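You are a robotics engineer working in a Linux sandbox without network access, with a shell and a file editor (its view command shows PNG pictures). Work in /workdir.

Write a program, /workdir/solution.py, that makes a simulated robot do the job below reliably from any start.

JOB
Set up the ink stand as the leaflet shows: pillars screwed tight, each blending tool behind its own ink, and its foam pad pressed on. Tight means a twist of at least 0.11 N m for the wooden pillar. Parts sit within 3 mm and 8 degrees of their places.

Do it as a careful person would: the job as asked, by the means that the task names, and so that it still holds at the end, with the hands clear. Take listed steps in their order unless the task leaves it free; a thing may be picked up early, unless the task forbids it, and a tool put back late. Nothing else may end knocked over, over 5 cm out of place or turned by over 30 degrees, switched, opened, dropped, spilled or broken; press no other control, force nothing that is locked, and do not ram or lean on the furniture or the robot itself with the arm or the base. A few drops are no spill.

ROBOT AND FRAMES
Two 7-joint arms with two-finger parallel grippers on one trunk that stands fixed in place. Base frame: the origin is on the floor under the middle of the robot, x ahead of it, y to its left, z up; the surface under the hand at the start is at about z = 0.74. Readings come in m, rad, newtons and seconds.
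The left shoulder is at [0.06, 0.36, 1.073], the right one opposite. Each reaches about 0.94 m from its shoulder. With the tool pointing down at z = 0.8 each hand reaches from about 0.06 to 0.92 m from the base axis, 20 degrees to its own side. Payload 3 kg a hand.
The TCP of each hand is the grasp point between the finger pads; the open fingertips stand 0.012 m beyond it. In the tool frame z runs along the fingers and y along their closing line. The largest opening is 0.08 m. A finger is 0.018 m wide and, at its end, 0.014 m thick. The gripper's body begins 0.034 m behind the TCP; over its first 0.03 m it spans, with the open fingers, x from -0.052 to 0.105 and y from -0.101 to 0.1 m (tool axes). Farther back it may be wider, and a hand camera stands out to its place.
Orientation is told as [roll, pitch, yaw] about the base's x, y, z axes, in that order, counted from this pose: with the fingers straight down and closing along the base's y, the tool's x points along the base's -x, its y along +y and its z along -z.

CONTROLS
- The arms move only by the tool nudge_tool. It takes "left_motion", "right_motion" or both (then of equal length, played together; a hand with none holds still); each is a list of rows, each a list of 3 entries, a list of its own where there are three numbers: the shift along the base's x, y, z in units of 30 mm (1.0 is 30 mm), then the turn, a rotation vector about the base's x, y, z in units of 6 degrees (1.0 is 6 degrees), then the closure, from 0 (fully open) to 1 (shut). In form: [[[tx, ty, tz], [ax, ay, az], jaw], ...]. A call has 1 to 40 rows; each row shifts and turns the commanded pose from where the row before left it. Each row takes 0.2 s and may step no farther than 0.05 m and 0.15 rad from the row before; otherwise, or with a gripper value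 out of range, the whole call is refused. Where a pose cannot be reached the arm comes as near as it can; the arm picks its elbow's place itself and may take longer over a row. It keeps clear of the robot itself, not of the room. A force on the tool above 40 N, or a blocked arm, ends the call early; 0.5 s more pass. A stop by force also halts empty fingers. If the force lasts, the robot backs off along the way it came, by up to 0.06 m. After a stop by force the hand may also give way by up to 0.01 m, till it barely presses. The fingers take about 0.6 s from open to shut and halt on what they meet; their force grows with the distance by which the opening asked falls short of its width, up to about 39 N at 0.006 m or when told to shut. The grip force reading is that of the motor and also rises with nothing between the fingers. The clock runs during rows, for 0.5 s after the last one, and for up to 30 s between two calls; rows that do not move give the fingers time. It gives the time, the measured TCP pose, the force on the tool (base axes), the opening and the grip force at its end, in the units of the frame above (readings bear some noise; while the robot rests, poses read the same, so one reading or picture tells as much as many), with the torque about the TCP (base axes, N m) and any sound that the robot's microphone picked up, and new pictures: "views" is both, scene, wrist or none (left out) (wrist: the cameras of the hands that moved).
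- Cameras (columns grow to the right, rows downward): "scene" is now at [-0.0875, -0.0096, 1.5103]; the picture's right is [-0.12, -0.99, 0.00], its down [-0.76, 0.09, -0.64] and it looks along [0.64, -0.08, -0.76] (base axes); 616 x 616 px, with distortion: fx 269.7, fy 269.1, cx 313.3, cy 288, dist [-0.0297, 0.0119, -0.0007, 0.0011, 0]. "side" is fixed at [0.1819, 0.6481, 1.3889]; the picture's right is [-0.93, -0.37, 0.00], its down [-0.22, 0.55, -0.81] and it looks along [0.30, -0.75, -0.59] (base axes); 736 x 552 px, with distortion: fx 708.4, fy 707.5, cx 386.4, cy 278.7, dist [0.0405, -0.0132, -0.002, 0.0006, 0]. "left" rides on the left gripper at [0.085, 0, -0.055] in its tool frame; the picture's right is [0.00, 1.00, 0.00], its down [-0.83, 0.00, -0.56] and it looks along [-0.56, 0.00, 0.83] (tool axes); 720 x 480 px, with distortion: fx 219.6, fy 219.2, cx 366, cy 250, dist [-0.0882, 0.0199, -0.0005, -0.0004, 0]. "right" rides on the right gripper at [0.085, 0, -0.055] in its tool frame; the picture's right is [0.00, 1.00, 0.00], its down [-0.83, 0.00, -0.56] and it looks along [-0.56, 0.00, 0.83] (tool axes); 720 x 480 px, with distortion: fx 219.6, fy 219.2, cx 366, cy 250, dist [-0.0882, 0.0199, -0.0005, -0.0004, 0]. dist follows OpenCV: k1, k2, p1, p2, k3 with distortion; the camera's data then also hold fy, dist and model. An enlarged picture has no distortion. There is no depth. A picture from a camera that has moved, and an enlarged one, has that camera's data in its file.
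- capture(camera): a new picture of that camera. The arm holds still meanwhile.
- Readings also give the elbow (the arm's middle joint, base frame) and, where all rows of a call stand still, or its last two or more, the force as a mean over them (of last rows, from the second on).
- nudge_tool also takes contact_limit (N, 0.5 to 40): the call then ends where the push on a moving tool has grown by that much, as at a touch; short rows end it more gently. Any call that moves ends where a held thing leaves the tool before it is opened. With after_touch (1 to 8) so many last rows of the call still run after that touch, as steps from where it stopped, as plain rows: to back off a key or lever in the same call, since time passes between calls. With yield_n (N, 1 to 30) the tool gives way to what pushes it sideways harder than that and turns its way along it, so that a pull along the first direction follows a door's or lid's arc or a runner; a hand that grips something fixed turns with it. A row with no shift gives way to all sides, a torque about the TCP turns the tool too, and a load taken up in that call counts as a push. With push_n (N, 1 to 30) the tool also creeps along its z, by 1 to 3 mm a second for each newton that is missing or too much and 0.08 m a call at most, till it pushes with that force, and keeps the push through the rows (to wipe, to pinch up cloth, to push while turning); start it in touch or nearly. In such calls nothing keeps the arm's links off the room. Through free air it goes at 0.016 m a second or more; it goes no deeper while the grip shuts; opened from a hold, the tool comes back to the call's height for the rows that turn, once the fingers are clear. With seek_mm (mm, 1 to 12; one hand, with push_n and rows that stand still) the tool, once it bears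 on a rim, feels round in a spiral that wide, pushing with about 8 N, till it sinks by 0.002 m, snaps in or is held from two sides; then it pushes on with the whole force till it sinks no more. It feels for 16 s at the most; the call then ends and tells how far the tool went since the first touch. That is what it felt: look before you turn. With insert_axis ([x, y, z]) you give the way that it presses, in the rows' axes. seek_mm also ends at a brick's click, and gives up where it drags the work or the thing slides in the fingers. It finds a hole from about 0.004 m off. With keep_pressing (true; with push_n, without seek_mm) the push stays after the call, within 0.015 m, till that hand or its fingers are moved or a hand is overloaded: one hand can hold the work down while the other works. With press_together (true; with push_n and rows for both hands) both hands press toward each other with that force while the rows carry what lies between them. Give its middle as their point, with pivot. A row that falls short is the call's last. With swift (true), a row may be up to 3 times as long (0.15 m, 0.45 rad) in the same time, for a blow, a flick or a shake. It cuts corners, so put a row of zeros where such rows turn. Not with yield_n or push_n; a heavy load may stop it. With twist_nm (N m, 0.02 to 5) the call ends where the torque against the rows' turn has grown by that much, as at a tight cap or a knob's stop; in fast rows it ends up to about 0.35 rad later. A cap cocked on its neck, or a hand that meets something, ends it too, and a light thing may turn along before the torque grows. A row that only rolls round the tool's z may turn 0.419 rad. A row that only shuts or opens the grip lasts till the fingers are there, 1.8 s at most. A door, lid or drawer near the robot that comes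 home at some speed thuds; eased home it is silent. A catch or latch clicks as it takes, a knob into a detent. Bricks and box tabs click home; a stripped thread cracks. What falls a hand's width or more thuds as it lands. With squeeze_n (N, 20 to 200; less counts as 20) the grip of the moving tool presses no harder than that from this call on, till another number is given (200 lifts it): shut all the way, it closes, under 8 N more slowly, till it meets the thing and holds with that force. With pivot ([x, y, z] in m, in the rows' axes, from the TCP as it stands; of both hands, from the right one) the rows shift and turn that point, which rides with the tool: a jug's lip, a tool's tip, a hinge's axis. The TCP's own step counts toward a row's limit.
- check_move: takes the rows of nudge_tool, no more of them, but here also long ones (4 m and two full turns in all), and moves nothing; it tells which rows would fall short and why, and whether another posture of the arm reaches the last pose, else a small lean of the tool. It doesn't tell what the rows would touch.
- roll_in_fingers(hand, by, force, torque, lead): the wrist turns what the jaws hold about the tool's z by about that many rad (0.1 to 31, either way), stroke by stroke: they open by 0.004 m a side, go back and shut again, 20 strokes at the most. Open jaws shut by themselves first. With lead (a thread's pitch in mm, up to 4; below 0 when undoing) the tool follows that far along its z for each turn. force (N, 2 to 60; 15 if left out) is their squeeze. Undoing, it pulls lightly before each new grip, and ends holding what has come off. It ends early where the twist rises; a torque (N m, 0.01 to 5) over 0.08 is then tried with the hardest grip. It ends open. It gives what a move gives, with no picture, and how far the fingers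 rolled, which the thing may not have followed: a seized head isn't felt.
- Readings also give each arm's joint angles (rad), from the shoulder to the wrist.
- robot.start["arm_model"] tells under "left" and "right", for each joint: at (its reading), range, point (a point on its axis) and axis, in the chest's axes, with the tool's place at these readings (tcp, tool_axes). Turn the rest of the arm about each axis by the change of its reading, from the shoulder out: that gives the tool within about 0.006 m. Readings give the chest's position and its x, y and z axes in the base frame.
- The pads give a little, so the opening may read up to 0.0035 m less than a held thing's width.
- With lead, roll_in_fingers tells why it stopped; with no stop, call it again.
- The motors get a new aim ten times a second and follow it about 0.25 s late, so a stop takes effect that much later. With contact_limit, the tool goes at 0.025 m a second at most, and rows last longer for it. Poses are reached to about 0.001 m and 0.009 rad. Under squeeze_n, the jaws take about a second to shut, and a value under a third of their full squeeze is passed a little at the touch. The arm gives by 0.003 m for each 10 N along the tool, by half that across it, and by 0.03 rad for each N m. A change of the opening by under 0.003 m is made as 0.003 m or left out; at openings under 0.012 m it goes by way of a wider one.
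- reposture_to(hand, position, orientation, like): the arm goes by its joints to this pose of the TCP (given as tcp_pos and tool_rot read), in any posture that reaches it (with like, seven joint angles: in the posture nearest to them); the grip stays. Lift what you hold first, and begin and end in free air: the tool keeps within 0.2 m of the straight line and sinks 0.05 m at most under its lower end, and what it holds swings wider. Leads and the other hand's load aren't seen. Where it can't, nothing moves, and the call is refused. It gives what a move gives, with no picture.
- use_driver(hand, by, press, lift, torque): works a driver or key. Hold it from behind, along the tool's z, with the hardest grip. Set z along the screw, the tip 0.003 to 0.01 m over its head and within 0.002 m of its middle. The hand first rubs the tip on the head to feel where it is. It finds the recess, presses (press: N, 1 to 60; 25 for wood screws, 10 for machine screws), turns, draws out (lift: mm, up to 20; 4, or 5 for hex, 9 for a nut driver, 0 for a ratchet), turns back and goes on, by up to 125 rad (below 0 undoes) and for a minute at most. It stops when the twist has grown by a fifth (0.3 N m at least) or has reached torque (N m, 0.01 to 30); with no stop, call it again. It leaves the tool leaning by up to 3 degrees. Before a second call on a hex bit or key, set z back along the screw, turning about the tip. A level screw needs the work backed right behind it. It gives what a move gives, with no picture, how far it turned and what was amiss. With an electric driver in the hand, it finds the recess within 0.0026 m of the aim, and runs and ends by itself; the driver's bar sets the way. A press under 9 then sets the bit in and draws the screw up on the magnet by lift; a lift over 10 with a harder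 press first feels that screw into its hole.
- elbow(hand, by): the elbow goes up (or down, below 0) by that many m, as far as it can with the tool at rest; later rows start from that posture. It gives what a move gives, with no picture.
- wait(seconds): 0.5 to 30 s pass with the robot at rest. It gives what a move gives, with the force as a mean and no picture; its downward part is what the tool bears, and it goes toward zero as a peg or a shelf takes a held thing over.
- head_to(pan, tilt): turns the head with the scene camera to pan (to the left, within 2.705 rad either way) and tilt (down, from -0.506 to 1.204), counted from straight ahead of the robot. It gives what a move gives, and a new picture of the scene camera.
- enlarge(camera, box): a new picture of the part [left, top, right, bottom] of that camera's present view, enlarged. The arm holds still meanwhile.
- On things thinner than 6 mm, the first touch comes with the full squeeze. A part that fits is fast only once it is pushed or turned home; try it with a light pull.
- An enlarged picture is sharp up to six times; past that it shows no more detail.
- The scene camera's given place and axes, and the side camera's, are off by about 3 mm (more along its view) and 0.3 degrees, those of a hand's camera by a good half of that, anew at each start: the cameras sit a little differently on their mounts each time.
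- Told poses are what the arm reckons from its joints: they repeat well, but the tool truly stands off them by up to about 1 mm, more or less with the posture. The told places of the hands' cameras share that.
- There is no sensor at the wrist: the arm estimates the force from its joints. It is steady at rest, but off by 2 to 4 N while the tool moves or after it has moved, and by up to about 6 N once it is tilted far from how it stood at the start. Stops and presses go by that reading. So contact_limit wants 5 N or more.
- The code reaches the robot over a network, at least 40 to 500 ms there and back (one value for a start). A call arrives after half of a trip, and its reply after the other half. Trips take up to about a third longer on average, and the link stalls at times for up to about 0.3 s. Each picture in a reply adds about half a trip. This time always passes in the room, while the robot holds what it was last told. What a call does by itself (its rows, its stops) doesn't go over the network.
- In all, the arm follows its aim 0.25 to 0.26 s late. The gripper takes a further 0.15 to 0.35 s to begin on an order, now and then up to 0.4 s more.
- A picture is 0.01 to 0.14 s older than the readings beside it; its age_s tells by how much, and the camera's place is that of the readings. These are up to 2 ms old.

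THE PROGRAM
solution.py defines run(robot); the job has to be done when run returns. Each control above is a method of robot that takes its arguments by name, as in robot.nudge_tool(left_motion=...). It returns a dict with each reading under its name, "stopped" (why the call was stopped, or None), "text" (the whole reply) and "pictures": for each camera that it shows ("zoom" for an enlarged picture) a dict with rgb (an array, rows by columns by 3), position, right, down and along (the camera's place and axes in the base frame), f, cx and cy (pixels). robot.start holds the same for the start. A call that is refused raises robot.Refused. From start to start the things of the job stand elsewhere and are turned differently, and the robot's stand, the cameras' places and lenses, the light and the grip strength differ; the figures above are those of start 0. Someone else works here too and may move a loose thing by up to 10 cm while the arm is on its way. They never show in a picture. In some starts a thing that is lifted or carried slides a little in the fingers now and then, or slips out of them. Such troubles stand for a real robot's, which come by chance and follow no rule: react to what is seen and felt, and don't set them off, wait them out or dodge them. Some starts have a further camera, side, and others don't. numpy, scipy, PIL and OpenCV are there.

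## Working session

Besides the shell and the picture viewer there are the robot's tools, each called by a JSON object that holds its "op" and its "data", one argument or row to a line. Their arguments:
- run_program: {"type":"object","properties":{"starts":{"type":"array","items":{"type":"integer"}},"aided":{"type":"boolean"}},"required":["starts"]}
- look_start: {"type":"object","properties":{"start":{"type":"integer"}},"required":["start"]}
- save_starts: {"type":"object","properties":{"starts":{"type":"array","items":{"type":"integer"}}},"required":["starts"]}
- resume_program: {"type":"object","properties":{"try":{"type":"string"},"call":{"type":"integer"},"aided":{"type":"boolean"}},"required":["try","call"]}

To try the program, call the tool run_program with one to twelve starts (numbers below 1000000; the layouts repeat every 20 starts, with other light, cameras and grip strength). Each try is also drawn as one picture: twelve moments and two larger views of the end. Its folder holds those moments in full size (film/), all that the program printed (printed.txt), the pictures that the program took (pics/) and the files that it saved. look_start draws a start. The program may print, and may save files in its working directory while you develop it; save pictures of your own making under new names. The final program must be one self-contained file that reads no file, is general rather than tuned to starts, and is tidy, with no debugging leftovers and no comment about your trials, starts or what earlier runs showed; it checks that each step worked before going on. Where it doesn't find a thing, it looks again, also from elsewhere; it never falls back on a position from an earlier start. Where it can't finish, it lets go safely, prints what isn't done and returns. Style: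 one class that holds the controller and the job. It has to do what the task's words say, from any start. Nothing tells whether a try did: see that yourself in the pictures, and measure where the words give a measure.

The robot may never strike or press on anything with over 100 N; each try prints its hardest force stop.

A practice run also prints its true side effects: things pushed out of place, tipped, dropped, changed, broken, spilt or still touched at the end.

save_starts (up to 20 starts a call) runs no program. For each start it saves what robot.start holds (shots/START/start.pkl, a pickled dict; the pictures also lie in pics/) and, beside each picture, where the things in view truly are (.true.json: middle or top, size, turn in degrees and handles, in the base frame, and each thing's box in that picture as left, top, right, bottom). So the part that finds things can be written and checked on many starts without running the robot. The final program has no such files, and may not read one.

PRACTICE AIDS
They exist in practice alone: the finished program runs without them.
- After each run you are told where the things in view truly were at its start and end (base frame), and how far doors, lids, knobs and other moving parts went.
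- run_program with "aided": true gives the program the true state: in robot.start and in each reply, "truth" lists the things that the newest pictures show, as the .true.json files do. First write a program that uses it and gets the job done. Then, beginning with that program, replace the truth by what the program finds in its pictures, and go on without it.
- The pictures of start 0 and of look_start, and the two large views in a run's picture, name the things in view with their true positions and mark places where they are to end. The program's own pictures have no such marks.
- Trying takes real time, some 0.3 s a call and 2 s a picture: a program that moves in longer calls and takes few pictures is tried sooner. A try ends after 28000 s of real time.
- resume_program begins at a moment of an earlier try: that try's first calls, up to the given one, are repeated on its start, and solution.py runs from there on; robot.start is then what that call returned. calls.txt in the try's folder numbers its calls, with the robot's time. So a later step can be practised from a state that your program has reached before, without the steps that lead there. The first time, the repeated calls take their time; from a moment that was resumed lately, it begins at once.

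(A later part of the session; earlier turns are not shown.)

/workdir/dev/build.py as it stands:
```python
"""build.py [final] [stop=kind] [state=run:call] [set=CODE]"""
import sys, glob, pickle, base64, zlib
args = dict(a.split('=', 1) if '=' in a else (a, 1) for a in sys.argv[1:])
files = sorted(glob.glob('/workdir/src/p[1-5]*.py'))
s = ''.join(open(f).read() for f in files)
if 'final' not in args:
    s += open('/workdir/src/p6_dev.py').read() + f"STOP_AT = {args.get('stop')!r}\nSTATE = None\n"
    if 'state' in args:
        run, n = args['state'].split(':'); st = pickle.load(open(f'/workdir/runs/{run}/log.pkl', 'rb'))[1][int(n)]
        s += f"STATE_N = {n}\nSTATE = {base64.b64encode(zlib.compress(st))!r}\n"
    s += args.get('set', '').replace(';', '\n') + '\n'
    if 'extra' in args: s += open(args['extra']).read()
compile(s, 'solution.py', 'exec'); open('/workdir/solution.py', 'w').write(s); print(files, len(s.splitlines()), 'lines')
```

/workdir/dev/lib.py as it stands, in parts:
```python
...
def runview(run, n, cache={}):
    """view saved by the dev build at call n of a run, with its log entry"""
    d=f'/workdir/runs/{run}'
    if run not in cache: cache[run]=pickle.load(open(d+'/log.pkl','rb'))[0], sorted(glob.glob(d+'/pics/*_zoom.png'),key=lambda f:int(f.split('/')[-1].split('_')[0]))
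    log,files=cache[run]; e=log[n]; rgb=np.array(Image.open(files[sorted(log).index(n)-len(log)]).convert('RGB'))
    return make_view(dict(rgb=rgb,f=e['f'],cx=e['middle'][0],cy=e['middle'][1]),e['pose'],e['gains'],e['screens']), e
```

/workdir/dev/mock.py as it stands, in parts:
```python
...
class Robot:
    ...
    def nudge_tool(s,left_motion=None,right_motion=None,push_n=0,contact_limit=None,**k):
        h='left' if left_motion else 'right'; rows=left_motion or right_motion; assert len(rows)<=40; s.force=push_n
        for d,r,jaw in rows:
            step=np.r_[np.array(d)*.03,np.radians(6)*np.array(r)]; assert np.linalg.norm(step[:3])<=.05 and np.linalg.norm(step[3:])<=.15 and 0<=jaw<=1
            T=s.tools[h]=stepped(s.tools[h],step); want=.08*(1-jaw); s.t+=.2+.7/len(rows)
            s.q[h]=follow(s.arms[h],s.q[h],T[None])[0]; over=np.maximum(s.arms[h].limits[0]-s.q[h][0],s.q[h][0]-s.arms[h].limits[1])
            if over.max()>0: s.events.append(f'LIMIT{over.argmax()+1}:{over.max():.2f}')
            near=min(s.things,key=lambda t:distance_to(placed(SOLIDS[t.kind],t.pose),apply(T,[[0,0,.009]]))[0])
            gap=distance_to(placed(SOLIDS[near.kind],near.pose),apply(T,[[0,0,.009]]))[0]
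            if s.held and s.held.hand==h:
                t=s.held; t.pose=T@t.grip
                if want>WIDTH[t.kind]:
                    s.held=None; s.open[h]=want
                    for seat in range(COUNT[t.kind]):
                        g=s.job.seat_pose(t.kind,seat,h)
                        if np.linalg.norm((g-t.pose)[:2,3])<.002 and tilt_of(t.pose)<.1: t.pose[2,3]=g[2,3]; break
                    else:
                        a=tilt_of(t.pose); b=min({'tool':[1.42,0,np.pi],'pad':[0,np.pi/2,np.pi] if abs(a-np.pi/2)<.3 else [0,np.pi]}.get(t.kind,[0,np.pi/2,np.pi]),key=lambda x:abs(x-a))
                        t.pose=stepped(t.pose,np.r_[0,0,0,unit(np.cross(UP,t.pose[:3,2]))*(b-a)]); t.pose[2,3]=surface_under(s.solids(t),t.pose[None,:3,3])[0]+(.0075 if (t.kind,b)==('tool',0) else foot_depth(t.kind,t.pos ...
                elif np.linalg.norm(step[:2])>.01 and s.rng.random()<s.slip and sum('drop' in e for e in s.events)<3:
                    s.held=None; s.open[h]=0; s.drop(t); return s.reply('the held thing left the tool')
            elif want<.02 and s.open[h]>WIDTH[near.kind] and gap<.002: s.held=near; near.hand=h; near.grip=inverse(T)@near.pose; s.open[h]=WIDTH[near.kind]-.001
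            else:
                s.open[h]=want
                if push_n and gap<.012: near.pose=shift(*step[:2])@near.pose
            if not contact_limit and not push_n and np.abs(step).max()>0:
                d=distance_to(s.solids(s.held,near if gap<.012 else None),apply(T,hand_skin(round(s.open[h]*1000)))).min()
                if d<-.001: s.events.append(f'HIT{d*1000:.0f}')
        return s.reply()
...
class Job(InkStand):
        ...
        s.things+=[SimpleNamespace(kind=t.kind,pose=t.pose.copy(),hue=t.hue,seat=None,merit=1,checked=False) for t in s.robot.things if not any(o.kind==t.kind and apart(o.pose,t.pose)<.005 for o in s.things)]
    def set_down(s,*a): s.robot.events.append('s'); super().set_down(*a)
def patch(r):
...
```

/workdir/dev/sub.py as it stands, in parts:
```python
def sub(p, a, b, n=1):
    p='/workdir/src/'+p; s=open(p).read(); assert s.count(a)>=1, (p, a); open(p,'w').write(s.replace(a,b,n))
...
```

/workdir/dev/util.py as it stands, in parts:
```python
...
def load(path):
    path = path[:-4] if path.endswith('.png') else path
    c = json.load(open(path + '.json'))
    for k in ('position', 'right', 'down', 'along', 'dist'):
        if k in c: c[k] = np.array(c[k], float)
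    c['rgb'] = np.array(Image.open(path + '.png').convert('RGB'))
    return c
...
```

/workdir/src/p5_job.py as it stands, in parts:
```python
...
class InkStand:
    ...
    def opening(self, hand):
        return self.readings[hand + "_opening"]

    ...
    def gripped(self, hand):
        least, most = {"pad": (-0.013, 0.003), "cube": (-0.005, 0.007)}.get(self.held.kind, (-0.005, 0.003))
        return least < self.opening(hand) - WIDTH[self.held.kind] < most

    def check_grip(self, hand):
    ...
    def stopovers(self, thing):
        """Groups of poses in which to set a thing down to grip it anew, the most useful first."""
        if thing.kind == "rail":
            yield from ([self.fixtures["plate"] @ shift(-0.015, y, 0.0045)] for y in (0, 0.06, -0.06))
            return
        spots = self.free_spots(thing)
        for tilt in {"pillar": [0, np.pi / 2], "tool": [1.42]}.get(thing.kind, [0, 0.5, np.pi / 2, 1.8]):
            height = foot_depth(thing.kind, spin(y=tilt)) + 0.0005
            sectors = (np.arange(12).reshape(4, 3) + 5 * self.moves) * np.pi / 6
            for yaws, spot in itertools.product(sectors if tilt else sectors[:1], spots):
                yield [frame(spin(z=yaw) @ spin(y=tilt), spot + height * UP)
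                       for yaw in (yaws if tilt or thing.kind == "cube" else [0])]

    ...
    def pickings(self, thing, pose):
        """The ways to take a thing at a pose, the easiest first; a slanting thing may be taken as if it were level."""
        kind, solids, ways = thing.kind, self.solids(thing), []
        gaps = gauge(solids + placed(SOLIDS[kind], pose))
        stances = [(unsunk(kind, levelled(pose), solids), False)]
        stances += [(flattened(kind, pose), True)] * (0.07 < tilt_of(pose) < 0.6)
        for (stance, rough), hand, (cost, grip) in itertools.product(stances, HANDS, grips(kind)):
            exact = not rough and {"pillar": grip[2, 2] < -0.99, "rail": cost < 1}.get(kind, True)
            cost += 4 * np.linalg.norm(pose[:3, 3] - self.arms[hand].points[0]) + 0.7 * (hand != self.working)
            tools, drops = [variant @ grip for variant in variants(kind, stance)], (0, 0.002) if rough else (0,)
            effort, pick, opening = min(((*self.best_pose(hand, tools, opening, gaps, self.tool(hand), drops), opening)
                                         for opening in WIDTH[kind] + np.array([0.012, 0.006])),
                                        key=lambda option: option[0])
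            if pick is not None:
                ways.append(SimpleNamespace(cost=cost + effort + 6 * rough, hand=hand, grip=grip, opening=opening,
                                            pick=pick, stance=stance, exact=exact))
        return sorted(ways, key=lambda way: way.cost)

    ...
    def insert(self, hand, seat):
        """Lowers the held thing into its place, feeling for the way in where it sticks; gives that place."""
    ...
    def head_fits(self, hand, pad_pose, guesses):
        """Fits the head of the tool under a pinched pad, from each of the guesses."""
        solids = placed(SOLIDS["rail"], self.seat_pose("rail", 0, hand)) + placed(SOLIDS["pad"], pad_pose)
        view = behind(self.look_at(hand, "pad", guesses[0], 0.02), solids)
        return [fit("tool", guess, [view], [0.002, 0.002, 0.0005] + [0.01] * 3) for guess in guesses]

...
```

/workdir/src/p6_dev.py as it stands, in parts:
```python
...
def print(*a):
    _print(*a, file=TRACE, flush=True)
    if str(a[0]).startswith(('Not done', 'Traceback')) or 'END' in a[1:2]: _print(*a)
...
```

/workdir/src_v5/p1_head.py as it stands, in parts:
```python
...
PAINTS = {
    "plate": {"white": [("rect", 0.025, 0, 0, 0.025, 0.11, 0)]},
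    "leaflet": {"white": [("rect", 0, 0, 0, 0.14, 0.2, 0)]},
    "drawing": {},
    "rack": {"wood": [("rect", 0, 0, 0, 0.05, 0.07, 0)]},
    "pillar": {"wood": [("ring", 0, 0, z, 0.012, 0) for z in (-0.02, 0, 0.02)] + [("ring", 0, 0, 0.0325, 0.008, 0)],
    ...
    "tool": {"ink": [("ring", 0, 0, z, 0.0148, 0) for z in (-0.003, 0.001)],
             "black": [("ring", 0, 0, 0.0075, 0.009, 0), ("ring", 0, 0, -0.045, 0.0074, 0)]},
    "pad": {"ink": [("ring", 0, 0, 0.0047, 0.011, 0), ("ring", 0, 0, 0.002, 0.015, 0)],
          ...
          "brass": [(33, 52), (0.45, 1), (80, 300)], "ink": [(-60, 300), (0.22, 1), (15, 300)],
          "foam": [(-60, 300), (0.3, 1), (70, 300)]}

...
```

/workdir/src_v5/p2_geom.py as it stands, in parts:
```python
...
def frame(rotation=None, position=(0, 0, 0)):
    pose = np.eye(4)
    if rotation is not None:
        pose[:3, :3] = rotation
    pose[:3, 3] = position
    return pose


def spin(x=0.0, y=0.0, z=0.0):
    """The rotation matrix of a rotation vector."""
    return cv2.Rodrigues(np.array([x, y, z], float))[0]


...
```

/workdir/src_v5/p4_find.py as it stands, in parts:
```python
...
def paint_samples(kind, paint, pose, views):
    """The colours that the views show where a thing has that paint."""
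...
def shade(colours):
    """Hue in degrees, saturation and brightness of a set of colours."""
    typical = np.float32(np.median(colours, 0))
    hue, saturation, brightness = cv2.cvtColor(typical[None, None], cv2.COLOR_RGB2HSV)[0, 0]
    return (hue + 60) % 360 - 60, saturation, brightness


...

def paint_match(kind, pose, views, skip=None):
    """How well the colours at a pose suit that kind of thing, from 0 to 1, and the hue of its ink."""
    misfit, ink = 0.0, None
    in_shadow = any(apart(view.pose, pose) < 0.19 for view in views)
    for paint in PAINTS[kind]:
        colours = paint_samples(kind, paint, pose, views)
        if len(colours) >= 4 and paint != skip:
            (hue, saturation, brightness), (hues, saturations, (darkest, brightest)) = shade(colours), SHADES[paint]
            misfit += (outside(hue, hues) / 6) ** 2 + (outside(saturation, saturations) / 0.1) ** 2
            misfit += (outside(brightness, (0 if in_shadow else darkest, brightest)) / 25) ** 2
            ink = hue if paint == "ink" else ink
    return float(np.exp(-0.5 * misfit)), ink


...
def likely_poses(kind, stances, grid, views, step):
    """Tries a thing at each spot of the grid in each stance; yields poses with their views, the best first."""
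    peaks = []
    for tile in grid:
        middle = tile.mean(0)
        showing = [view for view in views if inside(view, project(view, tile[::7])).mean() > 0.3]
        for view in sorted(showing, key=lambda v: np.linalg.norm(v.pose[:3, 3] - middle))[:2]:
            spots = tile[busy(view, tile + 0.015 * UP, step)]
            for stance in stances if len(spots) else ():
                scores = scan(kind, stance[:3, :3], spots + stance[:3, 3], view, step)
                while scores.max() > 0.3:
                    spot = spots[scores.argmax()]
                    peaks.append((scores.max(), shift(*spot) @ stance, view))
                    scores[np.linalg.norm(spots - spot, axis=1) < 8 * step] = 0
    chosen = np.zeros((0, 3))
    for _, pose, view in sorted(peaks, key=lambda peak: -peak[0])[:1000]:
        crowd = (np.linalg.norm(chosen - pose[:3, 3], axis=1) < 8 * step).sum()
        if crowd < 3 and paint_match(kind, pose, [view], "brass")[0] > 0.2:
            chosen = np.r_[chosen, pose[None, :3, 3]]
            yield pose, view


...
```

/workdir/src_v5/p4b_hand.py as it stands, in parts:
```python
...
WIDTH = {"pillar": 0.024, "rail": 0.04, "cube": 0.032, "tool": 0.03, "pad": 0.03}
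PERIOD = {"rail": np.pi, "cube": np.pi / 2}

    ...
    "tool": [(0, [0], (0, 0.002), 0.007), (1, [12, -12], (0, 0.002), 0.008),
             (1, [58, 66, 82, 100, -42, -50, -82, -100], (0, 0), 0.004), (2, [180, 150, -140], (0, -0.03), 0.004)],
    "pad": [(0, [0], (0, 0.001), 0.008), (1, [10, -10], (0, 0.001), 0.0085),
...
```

View /tmp/m.png

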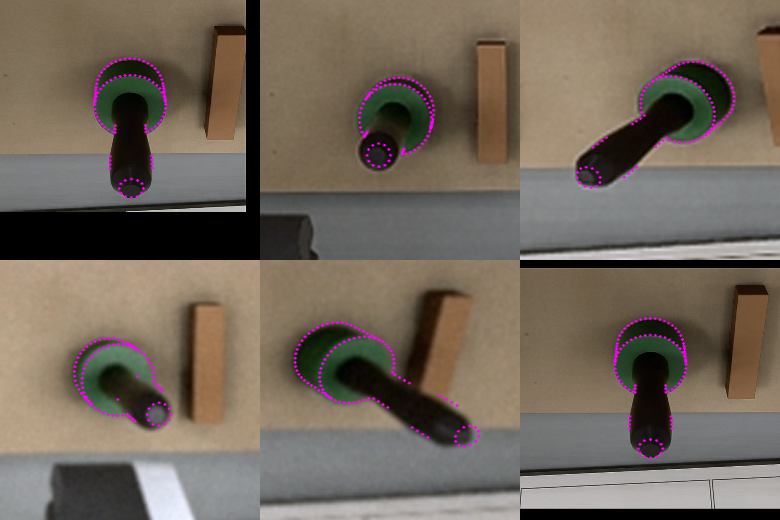

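```bash
cd /workdir; export OMP_NUM_THREADS=1; cat > /tmp/t2.py <<'E'
import sys; sys.path.insert(0,'/workdir/dev')
from lib import *
log=pickle.load(open('/workdir/runs/040_start89/log.pkl','rb'))[0]
true=frame(spin(y=np.pi),(.6595,.0465,.7575))
for k in (467,472,476,480,489,493,506):
    v,e=runview('040_start89',k)
    print(k,paint_match('tool',true,[v]),[(p,len(c),np.round(shade(c),2).tolist(),np.median(c,0).round().tolist()) for p in PAINTS['tool'] for c in [paint_samples('tool',p,true,[v])] if len(c)])
E
python /tmp/t2.py; cut -c1-220 dev/t_drop.py
```

```text
467 (0.000587918097153306, np.float32(90.03668)) [('ink', 14, [90.04000091552734, 0.7099999785423279, 29.579999923706055], [19.0, 30.0, 8.0]), ('black', 5, [27.389999389648438, 0.6399999856948853, 17.299999237060547], [17.0, 11.0, 6.0])]
472 (1.0, None) []
476 (0.00014837025082670152, np.float32(95.30014)) [('ink', 20, [95.30000305175781, 0.7400000095367432, 26.780000686645508], [15.0, 27.0, 7.0]), ('black', 5, [33.790000915527344, 0.6700000166893005, 18.84000015258789], [19.0, 13.0, 6.0])]
480 (1.0, np.float32(98.16148)) [('ink', 22, [98.16000366210938, 0.699999988079071, 32.790000915527344], [18.0, 33.0, 10.0])]
489 (1.0, None) [('black', 3, [38.619998931884766, 0.4699999988079071, 43.779998779296875], [44.0, 36.0, 23.0])]
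493 (0.060326311737298965, np.float32(103.16531)) [('ink', 22, [103.16999816894531, 0.6700000166893005, 37.310001373291016], [19.0, 37.0, 12.0]), ('black', 6, [40.439998626708984, 0.49000000953674316, 25.049999237060547], [25.0, 21.0, 13.0])]
506 (2.9307673685252666e-05, np.float32(92.14264)) [('ink', 14, [92.13999938964844, 0.699999988079071, 25.520000457763672], [16.0, 26.0, 8.0]), ('black', 5, [28.56999969482422, 0.7099999785423279, 15.729999542236328], [16.0, 10.0, 5.0])]
"""t_drop.py kind tilt first count : one thing is dropped somewhere on its way; can the mock job recover it?"""
import sys; sys.path.insert(0,'/workdir/dev')
import mock
from mock import *
def setup(kind,tilt,seed):
    r=Robot(seed,0); j=r.job=Job(r); j.find_kit(); rng=r.rng; patch(r)
    for k in COUNT:
        L=[t for t in r.things if t.kind==k]; n=len(L) if k!=kind else rng.integers(len(L)); rng.shuffle(L)
        for i,t in enumerate(L):
            g=j.seat_pose(k,i if k in('pillar','rail') else j.order.index(name_inks([t.hue])[0]),'right')
            if i<n: t.pose=g; j.things.append(SimpleNamespace(kind=k,pose=g,hue=t.hue,seat=i if k in('pillar','rail') else j.order.index(name_inks([t.hue])[0]),merit=1,checked=True))
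            elif i==n: me,goal=t,g
        if k==kind: break
    for k in range(9999):
        a=rng.uniform(); p=me.pose[:3,3]*(1-a)+a*goal[:3,3]+rng.normal(size=3)*(.012 if tilt==0 else .035); R=spin(z=rng.uniform(0,6.3) if kind!='rail' else rng.normal()*.15)@spin(y=tilt)
        g=[x for n,q in r.fixtures.items() for x in placed(SOLIDS[n][:2 if n=='board' else 1],q)]; p[2]=surface_under(g,p[None])[0]+foot_depth(kind,R)
        if distance_to(r.solids(me),apply(frame(R,p),skin(SOLIDS[kind]))).min()>-.0005 and (tilt or surface_under(r.solids(me),p[None])[0]<p[2]): break
    me.pose=frame(R,p); j.overviews=lambda h:[]; j.working='right'; j.survey()
    j.me=min(j.things,key=lambda t:apart(t.pose,me.pose)); j.loose=lambda k:[j.me] if j.me.seat is None else []
    return r,j,me
def job3(a):
    r,j,me=setup(*a); d=lambda:f"{(apply(inverse(r.P),me.pose[:3,3])*1000).round().astype(int).tolist()}t{np.degrees(tilt_of(me.pose)):.0f}h{np.degrees(heading(me.pose[:3,2 if tilt_of(me.pose)%3>.2 else 0])):.0f}".replac
    try:
        for k in range(10):
            try: j.moves+=1; j.advance(a[0])
            except Setback as e:
                if 'shoved' not in str(e) and 'no way' not in str(e): raise
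                me.pose[2,3]=surface_under([x for n,q in r.fixtures.items() for x in placed(SOLIDS[n][:2 if n=='board' else 1],q)],me.pose[None,:3,3])[0]+foot_depth(a[0],me.pose[:3,:3]); j.me.pose=me.pose.copy(); j.let_g
            if j.me.seat is not None: return a[2],k+1,[e for e in r.events if e!='s'][:3] and out+r.events[:4]
            out.append(d())
    except Setback as e: out.append(str(e).replace('can be found and gripped',''))
    return a[2],0,out[:6]
if __name__=='__main__':
    kind,tilt,first,count=sys.argv[1],eval(sys.argv[2]),int(sys.argv[3]),int(sys.argv[4]); N=[]
    with Pool(2) as p:
        for seed,n,out in p.imap(job3,[(kind,tilt,s) for s in range(first,first+count)]):
            N.append(n)
            if out and sum(x==0 for x in N)<=int(sys.argv[5] if len(sys.argv)>5 else 12): print(seed,n,*out,flush=True)
    print(kind,tilt,'moves needed (0 = failed):',np.bincount(N))
```

```bash
cd /workdir; export OMP_NUM_THREADS=1; (time python dev/t_drop.py tool 1.42 0 40 8) 2>&1 | cut -c1-200 | grep -v "^$\|user\|sys"; PYTHONPATH=dev python - <<'E'
from sub import *
sub('p1_head.py','''             "black": [("ring", 0, 0, 0.0075, 0.009, 0), ("ring", 0, 0, -0.045, 0.0074, 0)]},''','''             "black": [("ring", 0, 0, 0.0075, 0.009, 0)], "dark": [("ring", 0, 0, -0.045, 0.0074, 0)]},''')
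sub('p1_head.py','''          "foam": [(-60, 300), (0.3, 1), (70, 300)]}''','''          "foam": [(-60, 300), (0.3, 1), (70, 300)], "dark": [(-60, 300), (0, 1), (0, 90)]}''')
sub('p4_find.py','def paint_match(kind, pose, views, skip=None):','def paint_match(kind, pose, views, skip=()):')
sub('p4_find.py','and paint != skip:','and paint not in skip:')
sub('p4_find.py','[view], "brass")[0]','[view], ("brass", "dark"))[0]')
sub('p4b_hand.py','''             (1, [58, 66, 82, 100, -42, -50, -82, -100], (0, 0), 0.004), (2, [180, 150, -140], (0, -0.03), 0.004)],''','''             (1, [58, 66, 82, 100, -42, -50, -82, -100], (0, 0), 0.004), (2, [120, -120], (0, 0), 0.004),
             (2.5, [135, -135, 150, -150, 110, -110, 82, -82, 60, -60], (0, -0.045), 0.008)],''')
sub('p5_job.py','''        least, most = {"pad": (-0.013, 0.003), "cube": (-0.005, 0.007)}.get(self.held.kind, (-0.005, 0.003))
        return least < self.opening(hand) - WIDTH[self.held.kind] < most
''','''        least, most = PINCHES[self.held.kind]
        return least < self.opening(hand) < most
''')
sub('p4b_hand.py','''PERIOD = {''','''PINCHES = {"pillar": (0.019, 0.027), "rail": (0.035, 0.043), "cube": (0.027, 0.039), "tool": (0.009, 0.033),
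           "pad": (0.017, 0.033)}
PERIOD = {''')
sub('p5_job.py','"tool": [1.42]}','"tool": [1.42, 1.9]}')
sub('p5_job.py','''{"pillar": grip[2, 2] < -0.99, "rail": cost < 1}.get''','''{"pillar": grip[2, 2] < -0.99, "rail": cost < 1, "tool": cost < 2}.get''')
E
python dev/t_drop.py tool 1.42 0 40 8 | cut -c1-200;  python dev/t_drop.py tool np.pi 0 20 8 | cut -c1-200
```

```text
Still running in the background as job /tmp/bash_jobs.1000/043fb75a0d93 (pid 15313).
```

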